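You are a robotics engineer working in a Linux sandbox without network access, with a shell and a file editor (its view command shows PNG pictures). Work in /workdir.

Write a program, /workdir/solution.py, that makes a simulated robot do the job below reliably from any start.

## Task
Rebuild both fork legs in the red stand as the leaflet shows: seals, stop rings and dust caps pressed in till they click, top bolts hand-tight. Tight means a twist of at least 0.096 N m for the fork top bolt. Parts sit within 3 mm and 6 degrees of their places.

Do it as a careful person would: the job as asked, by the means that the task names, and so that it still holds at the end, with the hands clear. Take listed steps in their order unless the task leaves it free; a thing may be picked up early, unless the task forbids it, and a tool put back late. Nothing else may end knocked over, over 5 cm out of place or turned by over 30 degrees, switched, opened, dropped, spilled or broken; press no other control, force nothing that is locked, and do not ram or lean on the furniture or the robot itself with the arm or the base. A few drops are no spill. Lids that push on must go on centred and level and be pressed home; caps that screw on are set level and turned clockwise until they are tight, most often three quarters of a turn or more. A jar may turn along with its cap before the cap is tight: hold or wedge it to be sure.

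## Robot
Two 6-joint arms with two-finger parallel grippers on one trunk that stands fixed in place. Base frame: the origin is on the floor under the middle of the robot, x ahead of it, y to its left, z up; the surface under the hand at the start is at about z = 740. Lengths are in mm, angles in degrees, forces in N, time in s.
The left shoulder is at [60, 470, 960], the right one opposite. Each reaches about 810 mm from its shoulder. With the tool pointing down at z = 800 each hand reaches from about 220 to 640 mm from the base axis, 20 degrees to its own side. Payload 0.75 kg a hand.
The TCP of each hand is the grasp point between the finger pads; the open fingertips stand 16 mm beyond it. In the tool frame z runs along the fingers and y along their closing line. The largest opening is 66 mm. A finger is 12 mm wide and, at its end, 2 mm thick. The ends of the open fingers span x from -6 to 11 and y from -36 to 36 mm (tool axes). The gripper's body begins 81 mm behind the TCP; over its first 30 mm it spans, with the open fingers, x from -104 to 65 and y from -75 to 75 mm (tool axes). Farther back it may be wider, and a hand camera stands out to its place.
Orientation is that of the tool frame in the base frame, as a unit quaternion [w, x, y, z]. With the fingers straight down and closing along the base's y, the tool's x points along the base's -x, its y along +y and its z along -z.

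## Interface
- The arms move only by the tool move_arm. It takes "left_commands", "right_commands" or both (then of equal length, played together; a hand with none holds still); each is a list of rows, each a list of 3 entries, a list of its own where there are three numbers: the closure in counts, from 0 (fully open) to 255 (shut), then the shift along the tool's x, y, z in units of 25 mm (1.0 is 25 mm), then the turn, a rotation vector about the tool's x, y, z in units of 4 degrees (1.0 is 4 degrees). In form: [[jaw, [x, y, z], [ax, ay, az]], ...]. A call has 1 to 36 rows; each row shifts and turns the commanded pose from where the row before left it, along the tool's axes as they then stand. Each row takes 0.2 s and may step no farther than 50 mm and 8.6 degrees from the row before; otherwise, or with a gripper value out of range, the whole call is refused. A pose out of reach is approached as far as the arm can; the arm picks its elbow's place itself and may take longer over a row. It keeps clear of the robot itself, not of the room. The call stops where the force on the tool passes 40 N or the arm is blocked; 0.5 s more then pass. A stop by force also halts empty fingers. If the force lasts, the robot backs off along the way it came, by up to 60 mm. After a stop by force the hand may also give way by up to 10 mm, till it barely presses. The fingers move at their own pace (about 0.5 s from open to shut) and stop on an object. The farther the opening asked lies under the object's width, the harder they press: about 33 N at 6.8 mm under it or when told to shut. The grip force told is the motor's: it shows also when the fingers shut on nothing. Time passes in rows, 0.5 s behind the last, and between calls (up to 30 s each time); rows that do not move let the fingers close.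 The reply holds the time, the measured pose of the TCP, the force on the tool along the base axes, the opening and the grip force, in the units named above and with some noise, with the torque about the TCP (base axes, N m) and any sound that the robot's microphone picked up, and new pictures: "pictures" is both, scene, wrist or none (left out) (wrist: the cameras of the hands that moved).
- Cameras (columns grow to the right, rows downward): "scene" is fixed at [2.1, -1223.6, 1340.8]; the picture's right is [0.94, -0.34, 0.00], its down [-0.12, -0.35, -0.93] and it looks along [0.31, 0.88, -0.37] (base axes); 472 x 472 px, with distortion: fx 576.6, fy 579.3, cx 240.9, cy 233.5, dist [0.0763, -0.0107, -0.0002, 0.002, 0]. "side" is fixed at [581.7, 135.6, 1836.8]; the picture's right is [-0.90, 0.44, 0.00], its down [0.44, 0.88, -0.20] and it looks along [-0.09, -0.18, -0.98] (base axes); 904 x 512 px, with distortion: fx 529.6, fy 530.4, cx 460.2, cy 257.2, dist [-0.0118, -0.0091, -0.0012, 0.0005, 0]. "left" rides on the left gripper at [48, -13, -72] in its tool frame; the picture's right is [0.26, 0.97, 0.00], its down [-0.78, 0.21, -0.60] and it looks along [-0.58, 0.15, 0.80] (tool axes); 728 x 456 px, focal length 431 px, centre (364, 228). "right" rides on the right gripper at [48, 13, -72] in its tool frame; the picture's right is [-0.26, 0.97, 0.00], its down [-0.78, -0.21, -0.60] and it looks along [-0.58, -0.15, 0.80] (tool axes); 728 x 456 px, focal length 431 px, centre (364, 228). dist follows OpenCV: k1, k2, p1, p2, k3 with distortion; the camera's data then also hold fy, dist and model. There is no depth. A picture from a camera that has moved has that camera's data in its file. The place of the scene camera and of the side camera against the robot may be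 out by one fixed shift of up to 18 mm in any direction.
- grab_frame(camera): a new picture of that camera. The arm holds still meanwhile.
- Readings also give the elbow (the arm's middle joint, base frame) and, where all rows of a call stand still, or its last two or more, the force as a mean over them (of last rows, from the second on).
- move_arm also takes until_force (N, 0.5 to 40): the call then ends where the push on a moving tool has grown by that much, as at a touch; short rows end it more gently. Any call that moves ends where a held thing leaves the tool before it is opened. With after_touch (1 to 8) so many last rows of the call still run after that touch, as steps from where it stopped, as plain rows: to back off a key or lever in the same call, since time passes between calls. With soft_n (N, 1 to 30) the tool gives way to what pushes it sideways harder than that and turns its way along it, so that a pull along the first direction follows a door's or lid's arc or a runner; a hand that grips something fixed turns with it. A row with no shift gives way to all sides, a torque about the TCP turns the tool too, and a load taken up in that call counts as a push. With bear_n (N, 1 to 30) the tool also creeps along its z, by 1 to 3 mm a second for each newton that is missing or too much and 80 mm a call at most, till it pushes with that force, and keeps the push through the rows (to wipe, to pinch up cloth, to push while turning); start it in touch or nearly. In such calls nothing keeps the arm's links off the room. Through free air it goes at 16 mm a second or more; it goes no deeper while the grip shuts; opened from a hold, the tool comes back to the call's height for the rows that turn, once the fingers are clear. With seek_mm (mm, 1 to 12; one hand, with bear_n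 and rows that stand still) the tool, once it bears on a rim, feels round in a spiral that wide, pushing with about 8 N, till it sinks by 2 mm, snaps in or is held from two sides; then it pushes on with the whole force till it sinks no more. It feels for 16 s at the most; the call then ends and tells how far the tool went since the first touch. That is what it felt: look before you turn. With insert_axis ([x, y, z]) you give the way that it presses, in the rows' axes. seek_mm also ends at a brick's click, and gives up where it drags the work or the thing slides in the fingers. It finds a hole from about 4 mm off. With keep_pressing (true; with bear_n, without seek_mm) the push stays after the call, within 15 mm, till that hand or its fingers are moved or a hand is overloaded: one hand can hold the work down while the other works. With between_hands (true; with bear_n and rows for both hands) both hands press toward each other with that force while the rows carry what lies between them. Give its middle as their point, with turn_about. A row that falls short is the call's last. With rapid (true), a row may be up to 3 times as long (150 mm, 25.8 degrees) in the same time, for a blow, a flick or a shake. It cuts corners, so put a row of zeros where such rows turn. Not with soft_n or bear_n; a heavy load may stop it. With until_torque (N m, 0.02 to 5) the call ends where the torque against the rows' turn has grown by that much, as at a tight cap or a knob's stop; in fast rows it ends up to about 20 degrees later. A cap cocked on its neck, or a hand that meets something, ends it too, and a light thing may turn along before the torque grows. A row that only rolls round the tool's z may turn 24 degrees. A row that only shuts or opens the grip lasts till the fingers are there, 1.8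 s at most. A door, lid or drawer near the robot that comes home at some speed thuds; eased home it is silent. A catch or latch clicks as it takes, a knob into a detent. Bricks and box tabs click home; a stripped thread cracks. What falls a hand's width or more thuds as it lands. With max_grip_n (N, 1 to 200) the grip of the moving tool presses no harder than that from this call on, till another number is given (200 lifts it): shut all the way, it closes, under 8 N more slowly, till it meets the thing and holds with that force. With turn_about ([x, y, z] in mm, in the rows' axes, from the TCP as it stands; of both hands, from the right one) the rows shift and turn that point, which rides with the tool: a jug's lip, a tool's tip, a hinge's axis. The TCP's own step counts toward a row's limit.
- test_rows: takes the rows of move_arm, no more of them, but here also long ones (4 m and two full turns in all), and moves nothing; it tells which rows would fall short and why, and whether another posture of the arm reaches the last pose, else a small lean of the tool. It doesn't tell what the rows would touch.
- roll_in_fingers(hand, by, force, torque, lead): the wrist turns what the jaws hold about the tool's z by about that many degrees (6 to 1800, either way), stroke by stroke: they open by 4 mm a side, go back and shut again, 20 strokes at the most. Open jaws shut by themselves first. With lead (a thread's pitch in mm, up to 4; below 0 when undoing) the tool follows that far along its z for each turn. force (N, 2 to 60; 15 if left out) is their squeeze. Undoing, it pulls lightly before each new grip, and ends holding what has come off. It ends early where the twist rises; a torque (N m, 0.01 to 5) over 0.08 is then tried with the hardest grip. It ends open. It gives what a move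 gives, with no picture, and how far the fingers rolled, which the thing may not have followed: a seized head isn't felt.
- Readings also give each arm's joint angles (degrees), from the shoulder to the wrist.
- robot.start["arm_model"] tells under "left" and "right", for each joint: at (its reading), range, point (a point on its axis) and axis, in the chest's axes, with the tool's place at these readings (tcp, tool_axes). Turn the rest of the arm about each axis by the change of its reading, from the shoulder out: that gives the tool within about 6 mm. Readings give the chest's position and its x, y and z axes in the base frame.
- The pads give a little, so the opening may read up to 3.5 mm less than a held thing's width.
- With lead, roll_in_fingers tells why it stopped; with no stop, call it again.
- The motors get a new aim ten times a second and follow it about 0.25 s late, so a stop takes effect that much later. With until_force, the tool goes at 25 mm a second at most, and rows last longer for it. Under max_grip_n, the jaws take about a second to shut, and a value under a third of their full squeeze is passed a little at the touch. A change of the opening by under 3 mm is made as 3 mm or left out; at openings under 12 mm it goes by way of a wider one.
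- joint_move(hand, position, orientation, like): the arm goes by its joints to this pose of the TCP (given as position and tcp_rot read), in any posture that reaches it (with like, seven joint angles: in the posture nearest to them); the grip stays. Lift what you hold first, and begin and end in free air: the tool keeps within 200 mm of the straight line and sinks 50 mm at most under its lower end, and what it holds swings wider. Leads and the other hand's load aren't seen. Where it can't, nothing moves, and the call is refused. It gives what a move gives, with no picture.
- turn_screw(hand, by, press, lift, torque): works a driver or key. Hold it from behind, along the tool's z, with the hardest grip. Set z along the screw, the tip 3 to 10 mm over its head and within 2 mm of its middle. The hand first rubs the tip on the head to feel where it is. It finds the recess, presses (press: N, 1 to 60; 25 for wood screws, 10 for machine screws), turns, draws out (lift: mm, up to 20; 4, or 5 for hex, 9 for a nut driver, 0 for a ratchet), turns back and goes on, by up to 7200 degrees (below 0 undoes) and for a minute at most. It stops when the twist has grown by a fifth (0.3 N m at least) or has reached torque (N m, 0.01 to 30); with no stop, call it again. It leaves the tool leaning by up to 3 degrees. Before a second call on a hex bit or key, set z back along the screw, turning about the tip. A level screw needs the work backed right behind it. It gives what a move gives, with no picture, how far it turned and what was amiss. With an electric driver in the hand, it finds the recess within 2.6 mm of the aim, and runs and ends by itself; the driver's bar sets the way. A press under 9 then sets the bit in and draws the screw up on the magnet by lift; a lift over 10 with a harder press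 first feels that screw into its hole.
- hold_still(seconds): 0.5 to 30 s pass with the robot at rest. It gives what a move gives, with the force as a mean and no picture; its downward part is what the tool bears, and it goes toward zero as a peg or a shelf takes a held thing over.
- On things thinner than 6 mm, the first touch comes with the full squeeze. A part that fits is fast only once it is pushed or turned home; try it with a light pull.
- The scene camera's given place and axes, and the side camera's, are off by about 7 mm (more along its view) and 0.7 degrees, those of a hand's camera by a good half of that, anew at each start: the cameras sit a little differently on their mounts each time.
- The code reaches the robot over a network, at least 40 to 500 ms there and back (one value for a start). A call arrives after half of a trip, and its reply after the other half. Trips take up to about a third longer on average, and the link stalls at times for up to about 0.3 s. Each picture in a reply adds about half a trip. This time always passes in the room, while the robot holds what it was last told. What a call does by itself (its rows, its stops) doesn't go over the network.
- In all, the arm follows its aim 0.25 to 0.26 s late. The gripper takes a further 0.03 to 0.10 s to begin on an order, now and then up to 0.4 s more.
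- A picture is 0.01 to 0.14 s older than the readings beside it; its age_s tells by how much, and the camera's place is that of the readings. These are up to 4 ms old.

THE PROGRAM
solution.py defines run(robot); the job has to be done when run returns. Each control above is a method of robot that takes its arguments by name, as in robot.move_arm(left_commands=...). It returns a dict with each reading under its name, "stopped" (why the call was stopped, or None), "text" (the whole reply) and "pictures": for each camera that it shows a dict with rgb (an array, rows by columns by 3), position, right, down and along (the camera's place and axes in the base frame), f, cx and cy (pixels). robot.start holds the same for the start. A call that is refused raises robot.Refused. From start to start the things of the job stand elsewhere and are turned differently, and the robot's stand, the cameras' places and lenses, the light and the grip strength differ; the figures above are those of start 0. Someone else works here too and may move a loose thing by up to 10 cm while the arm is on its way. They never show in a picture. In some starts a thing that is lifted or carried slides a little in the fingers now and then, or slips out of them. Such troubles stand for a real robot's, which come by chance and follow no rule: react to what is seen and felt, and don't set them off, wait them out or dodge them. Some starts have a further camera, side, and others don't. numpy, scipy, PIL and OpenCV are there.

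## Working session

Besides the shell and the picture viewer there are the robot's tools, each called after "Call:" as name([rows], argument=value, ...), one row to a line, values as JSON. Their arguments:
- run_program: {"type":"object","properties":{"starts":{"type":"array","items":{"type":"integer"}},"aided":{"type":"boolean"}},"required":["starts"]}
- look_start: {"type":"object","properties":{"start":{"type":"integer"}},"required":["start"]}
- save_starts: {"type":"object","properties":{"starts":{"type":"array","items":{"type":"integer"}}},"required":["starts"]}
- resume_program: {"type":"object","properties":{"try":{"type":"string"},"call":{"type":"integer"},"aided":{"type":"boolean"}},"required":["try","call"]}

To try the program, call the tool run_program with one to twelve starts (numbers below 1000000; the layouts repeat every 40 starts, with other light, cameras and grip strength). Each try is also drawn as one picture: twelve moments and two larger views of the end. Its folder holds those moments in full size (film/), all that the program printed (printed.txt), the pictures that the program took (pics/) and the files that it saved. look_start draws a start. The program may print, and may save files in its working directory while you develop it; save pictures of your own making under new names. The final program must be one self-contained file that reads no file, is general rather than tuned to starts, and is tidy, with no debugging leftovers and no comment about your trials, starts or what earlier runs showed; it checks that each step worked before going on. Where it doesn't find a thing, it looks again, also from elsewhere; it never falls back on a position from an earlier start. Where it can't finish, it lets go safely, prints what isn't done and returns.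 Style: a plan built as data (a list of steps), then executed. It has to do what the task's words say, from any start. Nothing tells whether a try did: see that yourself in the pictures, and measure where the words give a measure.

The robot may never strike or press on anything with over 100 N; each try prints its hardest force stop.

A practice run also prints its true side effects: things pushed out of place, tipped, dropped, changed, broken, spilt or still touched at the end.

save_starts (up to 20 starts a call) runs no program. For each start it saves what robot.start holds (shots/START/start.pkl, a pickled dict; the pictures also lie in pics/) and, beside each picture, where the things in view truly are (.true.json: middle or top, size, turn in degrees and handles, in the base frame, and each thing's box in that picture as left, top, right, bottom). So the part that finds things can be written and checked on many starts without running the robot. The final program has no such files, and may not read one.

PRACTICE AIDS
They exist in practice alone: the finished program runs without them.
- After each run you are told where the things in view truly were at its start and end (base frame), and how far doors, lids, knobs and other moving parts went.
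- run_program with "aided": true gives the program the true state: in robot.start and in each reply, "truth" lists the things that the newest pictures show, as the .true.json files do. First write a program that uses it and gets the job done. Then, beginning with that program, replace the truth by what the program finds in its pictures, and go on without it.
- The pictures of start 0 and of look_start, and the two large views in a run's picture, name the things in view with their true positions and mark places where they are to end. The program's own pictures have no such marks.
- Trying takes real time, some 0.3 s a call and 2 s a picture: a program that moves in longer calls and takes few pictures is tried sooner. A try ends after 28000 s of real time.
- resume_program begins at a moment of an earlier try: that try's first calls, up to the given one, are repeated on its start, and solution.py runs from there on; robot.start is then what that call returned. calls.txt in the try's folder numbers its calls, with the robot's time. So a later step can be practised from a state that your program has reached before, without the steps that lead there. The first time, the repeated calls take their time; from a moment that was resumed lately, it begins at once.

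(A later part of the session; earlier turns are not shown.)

```bash
cd /workdir; cat src/55_looking.py src/60_parts.py src/65_grasps.py
```

```text
# ---------------------------------------------------------------------------------------------------- looking

PARKED = np.array([0.0, -25, 95, 0, 75, 0])
KIT_GUESS = np.array([60.0, -20, 0])
AIMING_PIXEL = np.array([0.0, -0.24, 1])
VIEW_AXES = leaning(*np.array(list(itertools.product(range(0, 360, 12), range(4, 100, 8), range(0, 360, 45)))).T)
# Near views that teach an arm its errors where it will work: (x, y, z) on its own side, distance, dip.
NEAR_VIEWS = (((465, 60, 950), 140, 45), ((330, 135, 760), 170, 50), ((465, 60, 950), 230, 60),
              ((540, 110, 760), 200, 45), ((465, 60, 950), 170, 20))


def past_the_legs(eyes, points):
    """For each eye and point, whether the line between them clears both legs."""
    way = eyes[:, None] - points
    clear = np.ones(way.shape[:2], bool)
    for leg in LEG.values():
        reach = np.clip((RIM - points[:, 2]) / np.maximum(way[..., 2], 1), 0, 1)
        t = np.clip(((leg - points)[:, :2] * way[..., :2]).sum(-1) / ((way[..., :2] ** 2).sum(-1) + 1), 0, reach)
        clear &= norm((points + t[..., None] * way - leg)[..., :2]) > 42
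    return clear


def open_floor(points):
    """Whether a part could lie at each point: on the table, neither in the stand nor under the leaflet."""
    x, y = points[..., 0], points[..., 1]
    return (x > 244) & ((np.abs(x - 455) > 60) | (np.abs(y) > 80)) & ((x < 632) | (y > -50) | (y < -700))


def floor_cells(low, high):
    """Places on the table where a part could lie, on a grid."""
    cells = np.stack(np.meshgrid(np.arange(low[0], high[0] + 1, 20), np.arange(low[1], high[1] + 1, 20), [755]), -1)
    cells = cells.reshape(-1, 3).astype(float)
    return cells[open_floor(cells) & ((np.abs(cells[:, 0] - 465) > 55) | (np.abs(cells[:, 1]) > 100))]


class Crew:
    """Both arms with their cameras."""

    def __init__(self, robot):
        self.robot, self.room = robot, Room()
        self.arms = {hand: Arm(robot, hand, self.room) for hand in HANDS}
        self.calibrations, self.outlook, self.surveyed = {}, {}, set()
        for hand, other in zip(HANDS, HANDS[::-1]):
            self.arms[hand].other = self.arms[other]
            self.calibrations[hand] = Calibration(self.arms[hand], KIT_GUESS)
        self.room.put_robot(-KIT_GUESS)
        for hand, arm in self.arms.items():
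            self.outlook[hand] = cv2.erode(View(arm, robot.start["pictures"][hand]).open_mask(), np.ones((61, 61)),
                                           borderValue=0)

    def look(self, *arms):
        reply = arms[0].send(pictures="wrist", **{arm.hand + "_commands": [[arm.jaw, [0] * 3, [0] * 3]] for arm in arms})
        return [View(arm, reply["pictures"][arm.hand]) for arm in arms]

    def unanchor(self, arm):
        """Forgets the corrections that held only for the place where the arm has worked last."""
        self.calibrations[arm.hand].restart()

    def park(self, arm):
        self.unanchor(arm)
        if np.abs(arm.q - PARKED).max() > 8:
            arm.travel(PARKED)

    def covers(self, arm, cameras, points):
        """For each camera pose and point, whether a part there would be seen whole and near enough."""
        seen = carry(inverse(cameras), points)
        pixels = [364, 228] + 431 * seen[..., :2] / np.maximum(seen[..., 2:], 1)
        steep = unit(cameras[:, None, :3, 3] - points)[..., 2] > 0.6
        return ((sample(self.outlook[arm.hand], pixels) > 0.5) & steep & (norm(seen) < 460)
                & past_the_legs(cameras[:, :3, 3], points))

    def vantages(self, arm, target, distances, dip, judge=None, room=20.0):
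        """A few postures, the best first, from which the arm's camera looks down on a target. judge(q, cameras) adds costs."""
        axes = VIEW_AXES @ arm.mount[:3, :3]
        sight, given = axes @ unit(AIMING_PIXEL), []
        for distance in distances:
            cameras = frame(target - distance * sight, axes)
            q = arm.joints_for(cameras @ inverse(arm.mount))
            cost = (0.3 * posture_cost(q) + ((np.degrees(np.arcsin(-sight[:, 2])) - dip) / 10) ** 2
                    + np.abs(q - arm.q).sum(1) / 400 + arm.dislike(q) + np.where(q[:, 2] < 48, np.inf, 0))
            ways = np.argsort(cost)[:min(400, np.isfinite(cost).sum())]
            if judge and len(ways):
                ways = ways[np.argsort(cost[ways] + judge(q[ways], cameras[ways]))]
            for some in np.array_split(ways, 8):
                for posture in q[some[arm.clearance(q[some]) > room]] if len(some) else ():
                    if len(given) < 3 and all(np.abs(posture - other).max() > 25 for other in given):
                        given.append(posture)
                        yield posture

    def face(self, arm, *arguments, **options):
        """Takes the empty hand to a vantage. Tells whether there is one."""
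        arm.jaw = 0
        return arm.travel_to_any(self.vantages(arm, *arguments, **options))

    def sameness(self, arm, q):
        """A cost for postures like those from which the arm has seen the kit already."""
        known = [view.q for view in self.calibrations[arm.hand].views] or [PARKED]
        return -np.minimum(np.abs(q[:, None] - np.array(known))[..., 3:].sum(-1).min(1) / 50, 2.5)

    def sweep(self, arm, cells, distance=320.0):
        """Gives one view after another till all the cells have been seen."""
        while len(cells) > 2:
            crowd = (norm(cells[:, None] - cells) < 110).sum(1)
            target = cells[crowd.argmax()]
            if self.face(arm, target, [distance], 72, lambda q, cameras: self.sameness(arm, q)
                         - 9 * self.covers(arm, cameras, cells).sum(1) / crowd.max(), room=35):
                view, = self.look(arm)
                yield view
                cells = cells[~self.covers(arm, view.camera[None], cells)[0]]
            cells = cells[norm(cells - target) > 45]

    def find_kit(self, arm):
        """Looks from high up till the kit is found, and tells the other arm, too, where it stands."""
        calibration = self.calibrations[arm.hand]
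        for x, y, dip in ((450, 60, 65), (400, 150, 60), (500, 0, 55), (400, -50, 55), (520, 180, 65)):
            if (self.face(arm, np.array([x, y * SIDE[arm.hand], 760]), [440], dip, room=55)
                    and calibration.add(self.look(arm)[0], 40 if self.surveyed else 160)):
                if arm.other.hand not in self.surveyed:
                    self.calibrations[arm.other.hand] = Calibration(arm.other, -calibration.x[6:9])
                self.room.put_robot(calibration.x[6:9])
                return
        raise Trouble("the %s hand's camera does not find the tray" % arm.hand)

    def survey(self, arm):
        """Looks over the arm's half of the table and learns the arm's errors on the way. Gives the views."""
        calibration, side, views = self.calibrations[arm.hand], SIDE[arm.hand], []
        self.park(arm.other)
        self.unanchor(arm)
        self.find_kit(arm)
        for view in self.sweep(arm, floor_cells((260, -40), (660, 500)) * [1, side, 1]):
            views.append(view)
            calibration.add(view, 15)
        for target, distance, dip in NEAR_VIEWS:
            if self.face(arm, np.multiply(target, [1, side, 1]), [distance], dip, lambda q, _: self.sameness(arm, q), 30):
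                calibration.add(self.look(arm)[0], 5)
        if len(calibration.views) < 5 or not calibration.refine():
            raise Trouble("the %s hand's views of the tray do not agree" % arm.hand)
        for view in views:
            view.camera = calibration.camera(calibration.x, view)
        self.surveyed.add(arm.hand)
        return views
# ---------------------------------------------------------------------------------------------------- finding parts

DARK, PALE, GOLD, BLUE = range(4)
TRAY_COLOUR, WOOD_COLOUR = np.array([0.865, 1.0, 0.985]), np.array([0.99, 0.9, 0.74])
# A part's main paint and, for parts of two paints, the other one with the height under which it shows.
COATS = {"washer": (GOLD,), "seal": (DARK,), "ring": (PALE,), "driver": (BLUE,), "tube": (PALE, GOLD, -111),
         "cap": (DARK,), "damper": (PALE,), "spring": (DARK,), "spacer": (PALE,), "bolt": (GOLD, PALE, -1.2)}
OUTLINES = dict(SHAPES, ring=Shape((16.2, -1.4, 0), (18.6, -1.4, 0), (18.6, 0.6, 0), (16.2, 0.6, 0)))
LYING_SLOPE = {"tube": 0, "damper": 2.7, "spring": 0, "spacer": 0, "bolt": -13, "driver": 3.9}
MAP_CELL = 1.5


def ramp(value, zero, one):
    return np.clip((value - zero) / (one - zero), 0, 1)


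def paints_of(view):
    """How dark, pale, golden and blue each pixel is. Tray and table give the light's colour and strength."""
    if view.paints is None:
        cells = floor_cells((260, -500), (610, 500))
        cells[:, 2] = floor_at(cells[:, :2])
        cells = cells[view.shows(cells, STAND + LEGS, 3)]
        rgb = cv2.GaussianBlur(view.rgb.astype(np.float32), (0, 0), 0.6)
        light = np.full(3, 140.0)
        if len(cells) > 8:
            light = np.median(sample(rgb, view.project(cells)) / np.where(cells[:, 2:] == TRAY, TRAY_COLOUR, WOOD_COLOUR), 0)
        r, g, b = cv2.split(rgb / light.astype(np.float32))
        value, warmth, green = (r + g + b) / 3, (r - b) / (r + b + 0.1), (g - r) / (g + r + 0.1)
        grey = ramp(np.abs(warmth + 0.01), 0.13, 0.08)
        view.paints = packed(np.dstack([
            ramp(value, 0.62, 0.5) * ramp(np.abs(warmth + 0.03), 0.16, 0.1),
            ramp(value, 0.5, 0.62) * grey * np.maximum(ramp(green, 0.055, 0.03), ramp(value, 1.3, 1.5)),
            np.maximum(ramp(warmth, 0.22, 0.3), ramp(g - b, 0.27, 0.37)) * ramp(green, -0.3, -0.22),
            ramp(warmth, -0.18, -0.28)]), np.uint8)
    return view.paints


def likeness(views, kind, pose, others=()):
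    """How well a part at this pose and the patches of its paints cover each other (0 to 1)."""
    shape, (paint, *lower) = OUTLINES[kind], COATS[kind]
    count = np.arange(900)
    around = np.sqrt(count * 0.7548777 % 1)[:, None] * (shape.radius + 4) * about(2, count * 137.50776)[:, :, 0]
    local = around + Z * (shape.bottom - 3 + (shape.length + 6) * (count * 0.5698403 % 1))[:, None]
    points, both, either = carry(pose, local), 0.0, 1e-6
    for view in views:
        clear = view.shows(points, others, 1.5)
        if clear.mean() > 0.08:
            eye = carry(inverse(pose), view.camera[:3, 3])
            heights = shape.hit(eye, local[clear] + 400 * unit(local[clear] - eye))
            seen, inside = sample(paints_of(view), view.project(points[clear])), np.isfinite(heights)
            right = np.where(heights < lower[1], seen[:, lower[0]], seen[:, paint]) if lower else seen[:, paint]
            weight = 1 / norm(eye)
            both += weight * right[inside].sum()
            either += weight * (inside.sum() + seen[~inside, paint].sum())
    return both / either


def attitudes(kind):
    """The poses in which a part can rest on a level floor at the origin."""
    shape, poses = SHAPES[kind], []
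    if shape.length < 70:
        poses.append(frame(-Z * shape.bottom))
        if not HANDLING[kind].either_end:
            poses.append(frame(Z * shape.top, about(0, 180)))
    if kind in LYING_SLOPE:
        step = np.clip(700 / shape.length, 4, 22.5)
        yaws = np.arange(0, 180 if HANDLING[kind].either_end else 360, step)
        poses += list(frame(Z * 0.9 * shape.radius, about(2, yaws) @ about(1, 90 - LYING_SLOPE[kind])))
    return poses


def footprint(kind, pose):
    """A pattern that answers to a part's main paint as seen from above, with none of that paint round it."""
    shape, (_, *lower) = OUTLINES[kind], COATS[kind]
    reach = np.abs(pose[:2, 2]) * shape.length / 2 + shape.radius + 6
    grid = np.stack(np.meshgrid(*[MAP_CELL * np.arange(-int(r / MAP_CELL), int(r / MAP_CELL) + 1) for r in reach], [-50],
                                indexing="ij"), -1)[:, :, 0]
    heights = shape.hit(carry(inverse(pose), Z * 1e4), carry(inverse(pose), grid.reshape(-1, 3))).reshape(grid.shape[:2])
    inside = (heights >= (lower[1] if lower else -np.inf)).astype(np.float32)
    around = cv2.dilate(inside, cv2.getStructuringElement(cv2.MORPH_ELLIPSE, (7, 7))) - inside
    return inside / (inside.sum() + 1e-6) - 0.8 * around / (around.sum() + 1e-6)


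def rough_places(views, kind, low, high):
    """Poses at which the pictures, laid onto the floor, show a patch like the part."""
    poses, total, count = attitudes(kind), 0.0, 0.05
    for view in views:
        points, values, seen = floor_picture(view, paints_of(view)[..., COATS[kind][0]], low, high, MAP_CELL,
                                             min(pose[2, 3] for pose in poses) + 2 * (kind == "bolt"))
        way = view.camera[:3, 3] - points
        weight = seen * ramp(unit(way)[..., 2], 0.3, 0.8) * (300 / np.maximum(norm(way), 200)) ** 2
        total, count = total + weight * values, count + weight
    scores = np.array([cv2.filter2D((total / count).astype(np.float32), -1, footprint(kind, pose)) for pose in poses])
    best = scores.max(0) * open_floor(points)
    peaks = np.argwhere((best == cv2.dilate(best, np.ones((15, 15)))) & (best > 0.2))
    for i, j in peaks[np.argsort(-best[tuple(peaks.T)])][:10]:
        window = np.s_[max(i - 6, 0):i + 7, max(j - 6, 0):j + 7]
        spots = points[window].reshape(-1, 3)[scores[(slice(None),) + window].reshape(len(poses), -1).argmax(1)]
        yield [shifted(pose, np.r_[spot[:2], floor_at(spot[:2])]) for pose, spot in zip(poses, spots)]


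def over_the_edge(kind, pose):
    """The pose itself and, near the tray's front or back edge, the poses of a part that hangs over it."""
    poses = [pose]
    for edge, side in ((TRAY_LOW[0], -1), (TRAY_HIGH[0], 1)):
        if abs(pose[0, 3] - edge) < SHAPES[kind].radius + 8 and SHAPES[kind].length < 70:
            middle = np.r_[pose[:2, 3], pose[2, 3] - floor_at(pose[:2, 3]) + TABLE + 5]
            poses += [frame(middle, about(1, side * tilt) @ pose[:3, :3]) for tilt in (16, 30)]
    return poses


def best_views(views, pose, others, count=3):
    """The nearest few views that show a place."""
    points = pose[:3, 3] + circle(14, 3, 8)
    worth = np.array([view.shows(points, others).mean() / norm(view.camera[:3, 3] - pose[:3, 3]) for view in views])
    return [views[k] for k in np.argsort(-worth)[:count] if worth[k] > 1 / 900]


def refit(views, kind, pose, others, shift=3.0, tilt=4.0, reaches=(12, 4, 2)):
    """Fits a resting part to the views. Gives the part and how sure it is (0 to 1)."""
    shape = SHAPES[kind]
    spin = 25 if kind == "bolt" else 0.01
    lean = np.full(2, tilt * min(1.0, 40 / shape.length))
    spread = np.r_[np.maximum(shift * norm(pose[:2, :3].T), 0.6 + tilt / 4), lean, spin]
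    pose, share, count = fit_body(views, shape, pose, spread, pivot=pose, others=others, reaches=reaches)
    return Part(kind, pose), (0.65 * likeness(views, kind, pose, others) + 0.35 * share) * (count > 15)


def taken(place, known):
    """Whether a known part lies at a place, as seen from above."""
    for part in known:
        along = np.clip((place - part.place) @ part.pose[:3, 2], part.shape.bottom, part.shape.top)
        if norm((carry(part.pose, Z * along) - place)[:2]) < part.shape.radius + 2:
            return True
    return False


def bodies_near(place, parts):
    return STAND + LEGS + [(part.shape, part.pose) for part in parts if norm(part.place - place) < 100 + part.shape.top]


def spot(views, kind, low, high, known):
    """The parts of a kind that the views may show between two corners, but for the known ones, each with its sureness."""
    found = []
    for poses in rough_places(views, kind, low, high):
        if taken(poses[0][:3, 3], known):
            continue
        others = bodies_near(poses[0][:3, 3], known)
        near = best_views(views, poses[0], others)
        poses = [variant for pose in poses for variant in over_the_edge(kind, pose)]
        alike = np.array([likeness(near, kind, pose, others) + 0.03 * (pose[2, 2] > 0.5) for pose in poses])
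        fits = [refit(near, kind, poses[k], others) for k in np.argsort(-alike)[:4] if alike[k] > max(0.3, alike.max() - 0.15)]
        found += sorted(fits, key=lambda fit: -fit[1] - 0.06 * (fit[0].pose[2, 2] > 0.5))[:1]
    return found
# ---------------------------------------------------------------------------------------------------- choosing grasps

@dataclass(frozen=True)
class Handling:
    """How a kind of part is held. Heights are those of the lowest fingertip corner along the part's own axis."""
    width: float
    heights: tuple
    ahead: float
    tilt: float
    gap: float = 0.0
    force: float = 200.0
    either_end: bool = False


HANDLING = {
    "washer": Handling(36, (-2.5, -0.8), 1, 40, force=15, either_end=True),
    "seal": Handling(37, (0,), 2, 45, gap=32),
    "ring": Handling(36, (-2.5, -0.6), 1, 40, force=12, either_end=True),
    "driver": Handling(35.4, (-14,), 6, 55),
    "tube": Handling(26, (-8, -25, 15, 45), 6, 62),
    "cap": Handling(45, (-3,), 3, 52, gap=41.5),
    "damper": Handling(20.6, (39.5,), 3.5, 60),
    "spring": Handling(18, (8, -10, 40), 5.5, 60, either_end=True),
    "spacer": Handling(20, (0, 5), 2, 52, either_end=True),
    "bolt": Handling(22.4, (3,), 1, 55),
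}
TILTS, ALL_TILTS = np.arange(34, 91, 4), np.arange(34, 147, 8)
THIN = ("washer", "ring")
UPSIDE_DOWN = frame(np.zeros(3), about(0, 180))
LOWEST_CORNER = {0: np.array([8.49, 0, 15.84]), 180: np.array([-1.27, 0, 15.84])}
FINGERS = len(finger_balls(0))
HOVER, ENTRY = 35.0, 80.0


def grasp(tilt, roll, height, ahead):
    """The tool's pose in a part's frame, with its lowest fingertip corner at that height, a little past the axis."""
    axes = leaning(0, tilt, roll)
    return frame(np.array([ahead, 0, height]) - axes @ LOWEST_CORNER[roll], axes)


def turned_about(pose, angles):
    """A pose turned about its own z by each of the angles."""
    return pose @ frame(np.zeros(3), about(2, np.asarray(angles, float)))


def drawn_back(pose, distance):
    """A tool pose drawn back along its fingers and, with the camera on top, a little upward."""
    return shifted(pose, distance * unit(0.4 * Z * (pose[..., 2, :1] > -0.1) - pose[..., :3, 2]))


def posture_cost(q):
    """Postures near a joint's end, with the elbow stretched or the wrist straight, are less exact."""
    room = joint_room(q)
    return np.where(room < 0, np.inf, 0.25 * np.maximum(12 - room, 0) + (np.maximum(75 - q[..., 2], 0) / 18) ** 2
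                    + (np.maximum(32 - q[..., 4], 0) / 10) ** 2)


def crowding_cost(clear, fingers, body):
    """Grows as the fingers and the rest of the arm come near to things, and is infinite under the given least room."""
    near, rest = clear[:, :FINGERS].min(1) - fingers, clear[:, FINGERS:].min(1) - body
    return np.where((near < 0) | (rest < 0), np.inf, np.maximum(3 - near, 0) ** 2 / 3 + np.maximum(10 - rest, 0) ** 2 / 30)


def pose_costs(arm, stages, gap, skip=(), fingers=1.0, body=3.0, given=0.0):
    """The cost of each of many ways, each given as a few tool poses that the arm has to pass."""
    joints = [arm.joints_for(poses) for poses in stages]
    cost = given + posture_cost(joints[0]) + arm.dislike(joints[0])
    for q in joints[1:]:
        cost = np.where((joint_room(q) < -2) | (np.abs(q - joints[0]).max(-1) > 60), np.inf, cost)
    crowding = np.zeros(cost.shape)
    for q in joints:
        open_ways = np.isfinite(cost + crowding)
        if open_ways.any():
            centres, radii = arm.balls(q[open_ways], gap, loaded=False)
            clear = arm.room.distance(centres, skip) - radii
            crowding[open_ways] = np.maximum(crowding[open_ways], crowding_cost(clear, fingers, body))
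    return cost + crowding


def grasps_of(kind, tilts=TILTS):
    """The ways to hold a kind of part, and how much each differs from the best way."""
    handling = HANDLING[kind]
    ways = list(itertools.product(tilts, (0, 180), handling.heights))
    camera_below = -1.0 if kind == "bolt" else 2.5
    return (np.array([grasp(tilt, roll, height, handling.ahead) for tilt, roll, height in ways]),
            np.array([((tilt - handling.tilt) / 14) ** 2 + camera_below * (roll == 0) + handling.heights.index(height)
                      for tilt, roll, height in ways]))


def release_gap(kind):
    return min(FULL_GAP, HANDLING[kind].width + 11)


def set_down_costs(arm, kind, grasps, pose):
    """What it costs, with each grasp, to hold a part at a pose, turned about its own axis as is best."""
    poses = turned_about(pose, np.arange(0, 360, 6))[None] @ grasps[:, None]
    skip = [(hand, kind) for hand in HANDS if kind in THIN]
    return pose_costs(arm, [poses, shifted(poses, Z * 25)], release_gap(kind), skip).min(1)


@dataclass
class Pick:
    cost: float
    grasp: np.ndarray
    gap: float


def plan_pick(arm, part, grasps, costs):
    """The best way for an arm to take a part, given what each grasp costs later on."""
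    handling, best = HANDLING[part.kind], Pick(np.inf, None, 0.0)
    usable = np.isfinite(costs)
    angles = np.arange(0, 360, 7.5)
    turns = turned_about(np.eye(4), angles)
    turn_cost = np.abs(angles % 60 - 30) / -12 + 2.5 if part.kind == "bolt" else np.zeros(len(angles))
    if handling.either_end:
        turns, turn_cost = np.vstack([turns, UPSIDE_DOWN @ turns]), np.tile(turn_cost, 2)
    held = turns[None] @ grasps[usable, None]
    poses = part.pose @ held
    given = costs[usable, None] + turn_cost + np.where(poses[..., 2, 2] > -0.2, np.inf, 0)
    if abs(part.pose[2, 2]) < 0.5:
        given = given + (np.degrees(np.arcsin(np.abs(poses[..., 2, 1]))) / 20) ** 2
    skip = [part] + [(hand, part.kind) for hand in HANDS if part.kind in THIN]
    for extra, spare, fingers, body in ((0.0, 16, 1.0, 3.0), (2.0, 9, 1.0, 3.0), (25.0, 7, -1.0, 0.0)):
        if usable.any() and best.cost > given.min() + extra + 1:
            gap = min(FULL_GAP, handling.width + spare)
            stages = [poses, shifted(poses, Z * 45)] + [drawn_back(poses, way) for way in (HOVER / 2, 1.3 * HOVER, ENTRY)]
            cost = pose_costs(arm, stages, gap, skip, -1.0 if part.kind in THIN else fingers, body, given + extra)
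            if cost.min() < best.cost:
                best = Pick(cost.min(), held[np.unravel_index(cost.argmin(), cost.shape)], gap)
    return best
```

```bash
cd /workdir; cat src/70_fetching.py
```

```text
# ---------------------------------------------------------------------------------------------------- fetching parts

STOCK = dict({kind: 2 for kind in HANDLING}, driver=1)
SURE, SEEN = 0.6, 0.45
SURE_OF = {"ring": 0.45, "damper": 0.52, "spring": 0.55, "spacer": 0.68}
TABLE_LOW, TABLE_HIGH = np.array([230.0, -620]), np.array([760.0, 620])
PINCH = frame([2.0, 0, 8])
PAD_GIVE = 0.35
IN_HAND_SPREAD = np.array([2.0, 0.5, 2.0, 1.0, 6.0, 1.0])
# How far a part is tipped and how high it is over the floor when it is let go, from the best way to the last resort.
RELEASES = ((0, 0), (7, 0), (14, 1), (24, 4), (40, 15))


def squeeze_of(arm):
    """How the fingers, whose pads give a little, make a held rubber ring oval, as a stretch of its own frame."""
    if not HANDLING[arm.held.kind].gap:
        return np.eye(3)
    across = unit(arm.held.pose[1, :3] * [1, 1, 0])
    width = arm.gap + PAD_GIVE * arm.grip_force
    return np.eye(3) - max(0.0, 1 - width / (2 * arm.held.shape.radius)) * np.outer(across, across)


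class Porter(Crew):
    """Knows where the loose parts lie, and takes them up and puts them down."""

    def __init__(self, robot):
        super().__init__(robot)
        self.fitted, self.driver_home = set(), None

    def missing(self, kind):
        held = [arm.held for arm in self.arms.values() if arm.held]
        return (STOCK[kind] - sum(part.kind == kind for part in self.room.parts + held)
                - sum((hand, kind) in self.fitted for hand in HANDS))

    def note(self, fits):
        """Notes the surest of some sightings (part, by how much it is surer than need be), as far as parts are missing."""
        for part, surplus in sorted(fits, key=lambda fit: -fit[1]):
            if surplus > 0 and self.missing(part.kind) > 0 and not taken(part.place, self.room.parts):
                self.room.parts.append(part)

    def census(self, views, kinds, low=TABLE_LOW, high=TABLE_HIGH):
        """Notes the missing parts of these kinds that the views show, at their homes or anywhere else."""
        for home in self.room.homes:
            if home.kind in kinds and not taken(home.place, self.room.parts):
                others = bodies_near(home.place, self.room.parts)
                part, sureness = refit(best_views(views, home.pose, others), home.kind, home.pose, others, 1.0, 0.5)
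                self.note([(Part(home.kind, home.pose) if norm(part.place - home.place) < 2.5 else part, sureness - SEEN)])
        self.note([(part, sureness - SURE_OF.get(kind, SURE)) for kind in kinds if self.missing(kind) > 0
                   for part, sureness in spot(views, kind, low, high, self.room.parts)])

    def take_stock(self):
        """Finds the kit and all its loose parts."""
        views = [view for arm in self.arms.values() for view in self.survey(arm)]
        self.room.parts = [part for part in self.room.parts if part.place[2] > RIM - 30]
        self.census(views, STOCK)
        for kind in STOCK:
            self.search(kind)

    def search(self, kind, around=None):
        """Looks for the missing parts of a kind, first round a place and then all over the table."""
        cells = floor_cells(TABLE_LOW + 30, TABLE_HIGH - 30)
        apart = norm((cells - (DRIVER_HOME if around is None else around))[:, :2])
        for radius, distance in ((125, 270), (300, 320), (900, 360))[2 * (around is None):]:
            for arm in sorted(self.arms.values(), key=lambda arm: norm(cells[apart.argmin()] - arm.base)):
                own = cells[(apart < radius) & (cells[:, 1] * SIDE[arm.hand] > -70)]
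                if self.missing(kind) <= 0 or len(own) < 10:
                    continue
                self.park(arm.other)
                self.unanchor(arm)
                views, margin = [], 25 + SHAPES[kind].top
                for view in self.sweep(arm, own, distance):
                    views.append(view)
                    self.census(views, [kind], own[:, :2].min(0) - margin, own[:, :2].max(0) + margin)
                    if self.missing(kind) <= 0:
                        break

    def sight(self, arm, part):
        """Looks at a part from near by and corrects its pose. A part that is not there any more counts as lost."""
        view, = self.look(arm)
        others = bodies_near(part.place, [other for other in self.room.parts if other is not part])
        if view.shows(carry(part.pose, circle(part.shape.radius / 2)), others).mean() < 0.25 and part.kind != "tube":
            return
        level = abs(part.pose[2, 2]) > 0.996 or (abs(part.pose[2, 2]) < 0.02 and part.kind in HOLDERS)
        found, sureness = refit([view], part.kind, part.pose, others, 2.0, 0.7 if level else 4.0, (26, 9, 4, 2))
        if sureness < SEEN:
            self.room.parts.remove(part)
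            arm.lost = part
            raise Trouble("the %s is not where it was" % part.kind)
        part.pose = found.pose

    def approach(self, arm, part, grasps, costs):
        """Brings the open hand before a part and looks at it. Gives the best pick, if there is one."""
        for attempt in range(5):
            pick, expected = plan_pick(arm, part, grasps, costs), part.pose
            if np.isinf(pick.cost):
                return None
            arm.jaw = jaw_for(pick.gap)
            arm.shunned.append(arm.joints_for(part.pose @ pick.grasp))
            if arm.travel_to_any([arm.joints_for(drawn_back(part.pose @ pick.grasp, ENTRY))]):
                self.sight(arm, part)
                knuckle = carry(pick.grasp, -Z * 22)
                if norm(carry(part.pose, knuckle) - carry(expected, knuckle)) < 4 + 2 * attempt:
                    return pick
                arm.shunned.pop()
        return None

    def take(self, arm, part, grasps, costs):
        """Picks a part up in the best way, which is shunned from then on if it fails. Tells whether there is a way at all."""
        self.park(arm.other)
        self.unanchor(arm)
        pick = self.approach(arm, part, grasps, costs)
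        if pick is None:
            return False
        arm.glide(drawn_back(part.pose @ pick.grasp, HOVER), 12)
        self.sight(arm, part)
        goal = part.pose @ pick.grasp
        tips = carry(goal, finger_balls(pick.gap)[:, :3])
        grazing = self.room.distance(tips, [part] + [(hand, part.kind) for hand in HANDS]).min() < 1.0
        goal = shifted(goal, Z * 2 * grazing)
        arm.glide(shifted(drawn_back(goal, 1), Z), 7)
        arm.settle(goal, PINCH[:3, 3], 0.8, 1.2, 10, height=0.6)
        if grazing:
            arm.dip(PINCH[:3, 3], 4)
        self.grip(arm, part)
        arm.glide(shifted(arm.pose, Z * 45), 8)
        self.find_in_hand(arm, self.look(arm))
        arm.shunned.pop()
        self.room.homes = [home for home in self.room.homes if norm(home.place - part.place) > 10]
        return True

    def grip(self, arm, part):
        """Shuts the fingers on a part, which draws its axis into their middle plane."""
        handling, pose = HANDLING[part.kind], inverse(arm.pose) @ part.pose
        if handling.either_end and pose[2, 2] > 0:
            pose = pose @ UPSIDE_DOWN
        if part.kind == "driver" and self.driver_home is None:
            self.driver_home = part.pose if part.pose[2, 2] > 0.99 else frame(DRIVER_HOME)
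        middle, axis = pose[:3, 3], pose[:3, 2]
        pinched = middle + axis * ((PINCH[:3, 3] - middle) @ axis)
        straight = frame(pinched * [1, 0, 1], turn_onto(axis, axis * [1, 0, 1]))
        self.room.parts.remove(part)
        arm.held = Part(part.kind, straight @ shifted(pose, -pinched))
        if handling.gap:
            arm.set_gap(handling.width + 1.5, 2, max_grip_n=handling.force)
        arm.set_gap(handling.gap, 3, max_grip_n=handling.force)
        if arm.gap > handling.width if handling.gap else not arm.feels_held():
            arm.lose()

    def find_in_hand(self, arm, views, others=()):
        """Measures how the held part sits in the fingers, also when it has swung or slid in them. Tells whether it is seen."""
        kind, tool = arm.held.kind, views[0].tool
        pivot = tool @ PINCH

        def fitted(guess):
            pose, share, count = fit_body(views, arm.held.shape, guess, IN_HAND_SPREAD, pivot, others, (25, 8, 4, 2),
                                          squeeze_of(arm))
            return (0.6 * share + 0.4 * likeness(views, kind, pose, others)) * (count > 15), pose

        sureness, pose = fitted(tool @ arm.held.pose)
        if sureness < 0.62:
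            guesses = [shifted(pivot @ frame(np.zeros(3), about(1, swing)) @ inverse(PINCH) @ arm.held.pose, -Z * slide)
                       for slide in (0, 5, 10) for swing in (0, 7, -7, 15, -15, 28, -28) if slide or swing]
            guesses.sort(key=lambda guess: -likeness(views, kind, guess, others))
            best = max(map(fitted, guesses[:2]), key=lambda fit: fit[0])
            if best[0] > max(0.55 if others else 0.42, sureness + 0.08):
                sureness, pose = best
        if not arm.feels_held() and (sureness < 0.4 or not HANDLING[kind].gap):
            arm.lose()
        if sureness > 0.35:
            arm.held.pose = inverse(tool) @ pose
        return sureness > 0.35

    def let_go(self, arm):
        """Opens the fingers and takes the hand away. Gives the part as it was at that moment."""
        part, arm.held = Part(arm.held.kind, arm.pose @ arm.held.pose), None
        arm.set_gap(release_gap(part.kind), 2)
        self.room.parts.append(part)
        arm.clear_off()
        return part

    def rests(self, arm, kind):
        """Poses in which a part can be laid aside on an arm's half of the tray: in its holder, or where there is most room."""
        if kind in HOLDERS and not taken(holder_pose(kind, arm.hand)[:3, 3], self.room.parts):
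            return [holder_pose(kind, arm.hand)]
        cells = floor_cells((320, 40), (540, 340)) * [1, SIDE[arm.hand], 1]
        around = np.array([circle(radius, 0, 20) for radius in range(0, 70, 5)])
        room = np.cumprod((self.room.distance(cells[:, None, None] + around) > 5.5).all(2), 1).sum(1)
        spots = [cells[np.argmax(room - norm(cells[:, :2] - [x, y * SIDE[arm.hand]]) / 40)] for x, y in ((420, 250), (340, 70))]
        return [shifted(pose, np.r_[spot[:2], TRAY]) for spot in spots for pose in attitudes(kind) if pose[2, 2] > -0.5]

    @staticmethod
    def leant(arm, poses, lean):
        """Poses of the held part, tipped so that the fingers point more steeply down, and no lower than they were."""
        tools = poses @ inverse(arm.held.pose)
        headings = about(2, np.degrees(np.arctan2(tools[..., 1, 2], tools[..., 0, 2])))
        tipped = frame(poses[..., :3, 3], headings @ about(1, lean) @ np.swapaxes(headings, -1, -2) @ poses[..., :3, :3])
        outline = carry(inverse(arm.held.pose), arm.load[:, :3])
        sunk = (poses[..., 2, :3] @ outline.T).min(-1) - (tipped[..., 2, :3] @ outline.T).min(-1)
        return shifted(tipped, Z * np.maximum(sunk, 0)[..., None])

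    def set_down(self, arm, rests):
        """Puts the held part down at the handiest of some poses, tipped only if it must be, and looks whether it stays."""
        kind, angles = arm.held.kind, np.arange(-180, 180, 6)
        self.park(arm.other)
        self.unanchor(arm)
        resting = np.array([turned_about(rest, angles) for rest in rests]).reshape(-1, 4, 4)
        given = np.tile(np.abs(angles) / 4 * (kind == "driver"), len(rests)) + 3 * (resting[:, 2, 2] < 0.5)
        poses = np.array([shifted(self.leant(arm, resting, lean), Z * drop) for lean, drop in RELEASES])
        tools = poses @ inverse(arm.held.pose)
        cost = pose_costs(arm, [tools, shifted(tools, Z * 45)], release_gap(kind), [(hand, kind) for hand in HANDS if kind in THIN],
                          -4.0, given=given + np.sum(RELEASES, 1)[:, None])
        if np.isinf(cost.min()):
            raise Trouble("the %s hand finds no way to put the %s down" % (arm.hand, kind))
        best = np.unravel_index(cost.argmin(), cost.shape)
        if not arm.travel_to_any([arm.joints_for(shifted(tools[best], Z * 45))]):
            raise Trouble("the %s hand cannot get to where it would put the %s down" % (arm.hand, kind))
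        self.find_in_hand(arm, self.look(arm))
        goal = poses[best] @ inverse(arm.held.pose)
        arm.glide(shifted(goal, Z * 6))
        arm.settle(goal, arm.held.place, 1.0, 1.5, 5, hover=(2.5, 9))
        for _ in range(2):
            if arm.above(goal, arm.held.place) > 1.5:
                arm.dip(arm.held.place, arm.above(goal, arm.held.place) + 1)
        part = self.let_go(arm)
        part.pose = resting[best[1]]
        self.room.homes.append(Part(kind, part.pose))
        self.sight(arm, part)

    def put_aside(self, arm):
        """Puts the driver back where it stood, and any other part where it can be taken up anew."""
        if arm.held.kind == "driver":
            self.set_down(arm, [self.driver_home])
            self.driver_home = None
        else:
            self.set_down(arm, self.rests(arm, arm.held.kind))

    def relay(self, arm, part, grasps, costs):
        """Moves a part, with either hand and in any grasp, to where the arm can take it in one of the grasps it needs."""
        rests = self.rests(arm, part.kind)
        handy = np.array([plan_pick(arm, Part(part.kind, rest), grasps, costs).cost for rest in rests])
        any_grasps = grasps_of(part.kind, ALL_TILTS)[0]
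        for k in np.argsort(handy)[:np.isfinite(handy).sum()]:
            for porter in (arm, arm.other):
                if self.take(porter, part, any_grasps, set_down_costs(porter, part.kind, any_grasps, rests[k])):
                    self.set_down(porter, [rests[k]])
                    return self.room.parts[-1]
        raise Trouble("the hands find no way to take the %s" % part.kind)

    def fetch(self, arm, kind, spot):
        """Takes up a part so that the arm can then hold it upright at a spot."""
        for hand in self.arms.values():
            if hand.held and (hand is not arm or hand.held.kind != kind):
                self.put_aside(hand)
        if arm.held:
            return
        grasps, costs = grasps_of(kind)
        costs = costs + set_down_costs(arm, kind, grasps, frame(spot))
        if not any(part.kind == kind for part in self.room.parts):
            self.search(kind)
        parts = [part for part in self.room.parts if part.kind == kind]
        if not parts:
            raise Trouble("no %s is to be seen" % kind)
        part = max(parts, key=lambda part: part.place[1] * SIDE[arm.hand] + 1000 * (part.place[2] > 900))
        if not self.take(arm, part, grasps, costs) and not self.take(arm, self.relay(arm, part, grasps, costs), grasps, costs):
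            raise Trouble("the %s hand finds no way to take the %s" % (arm.hand, kind))
```

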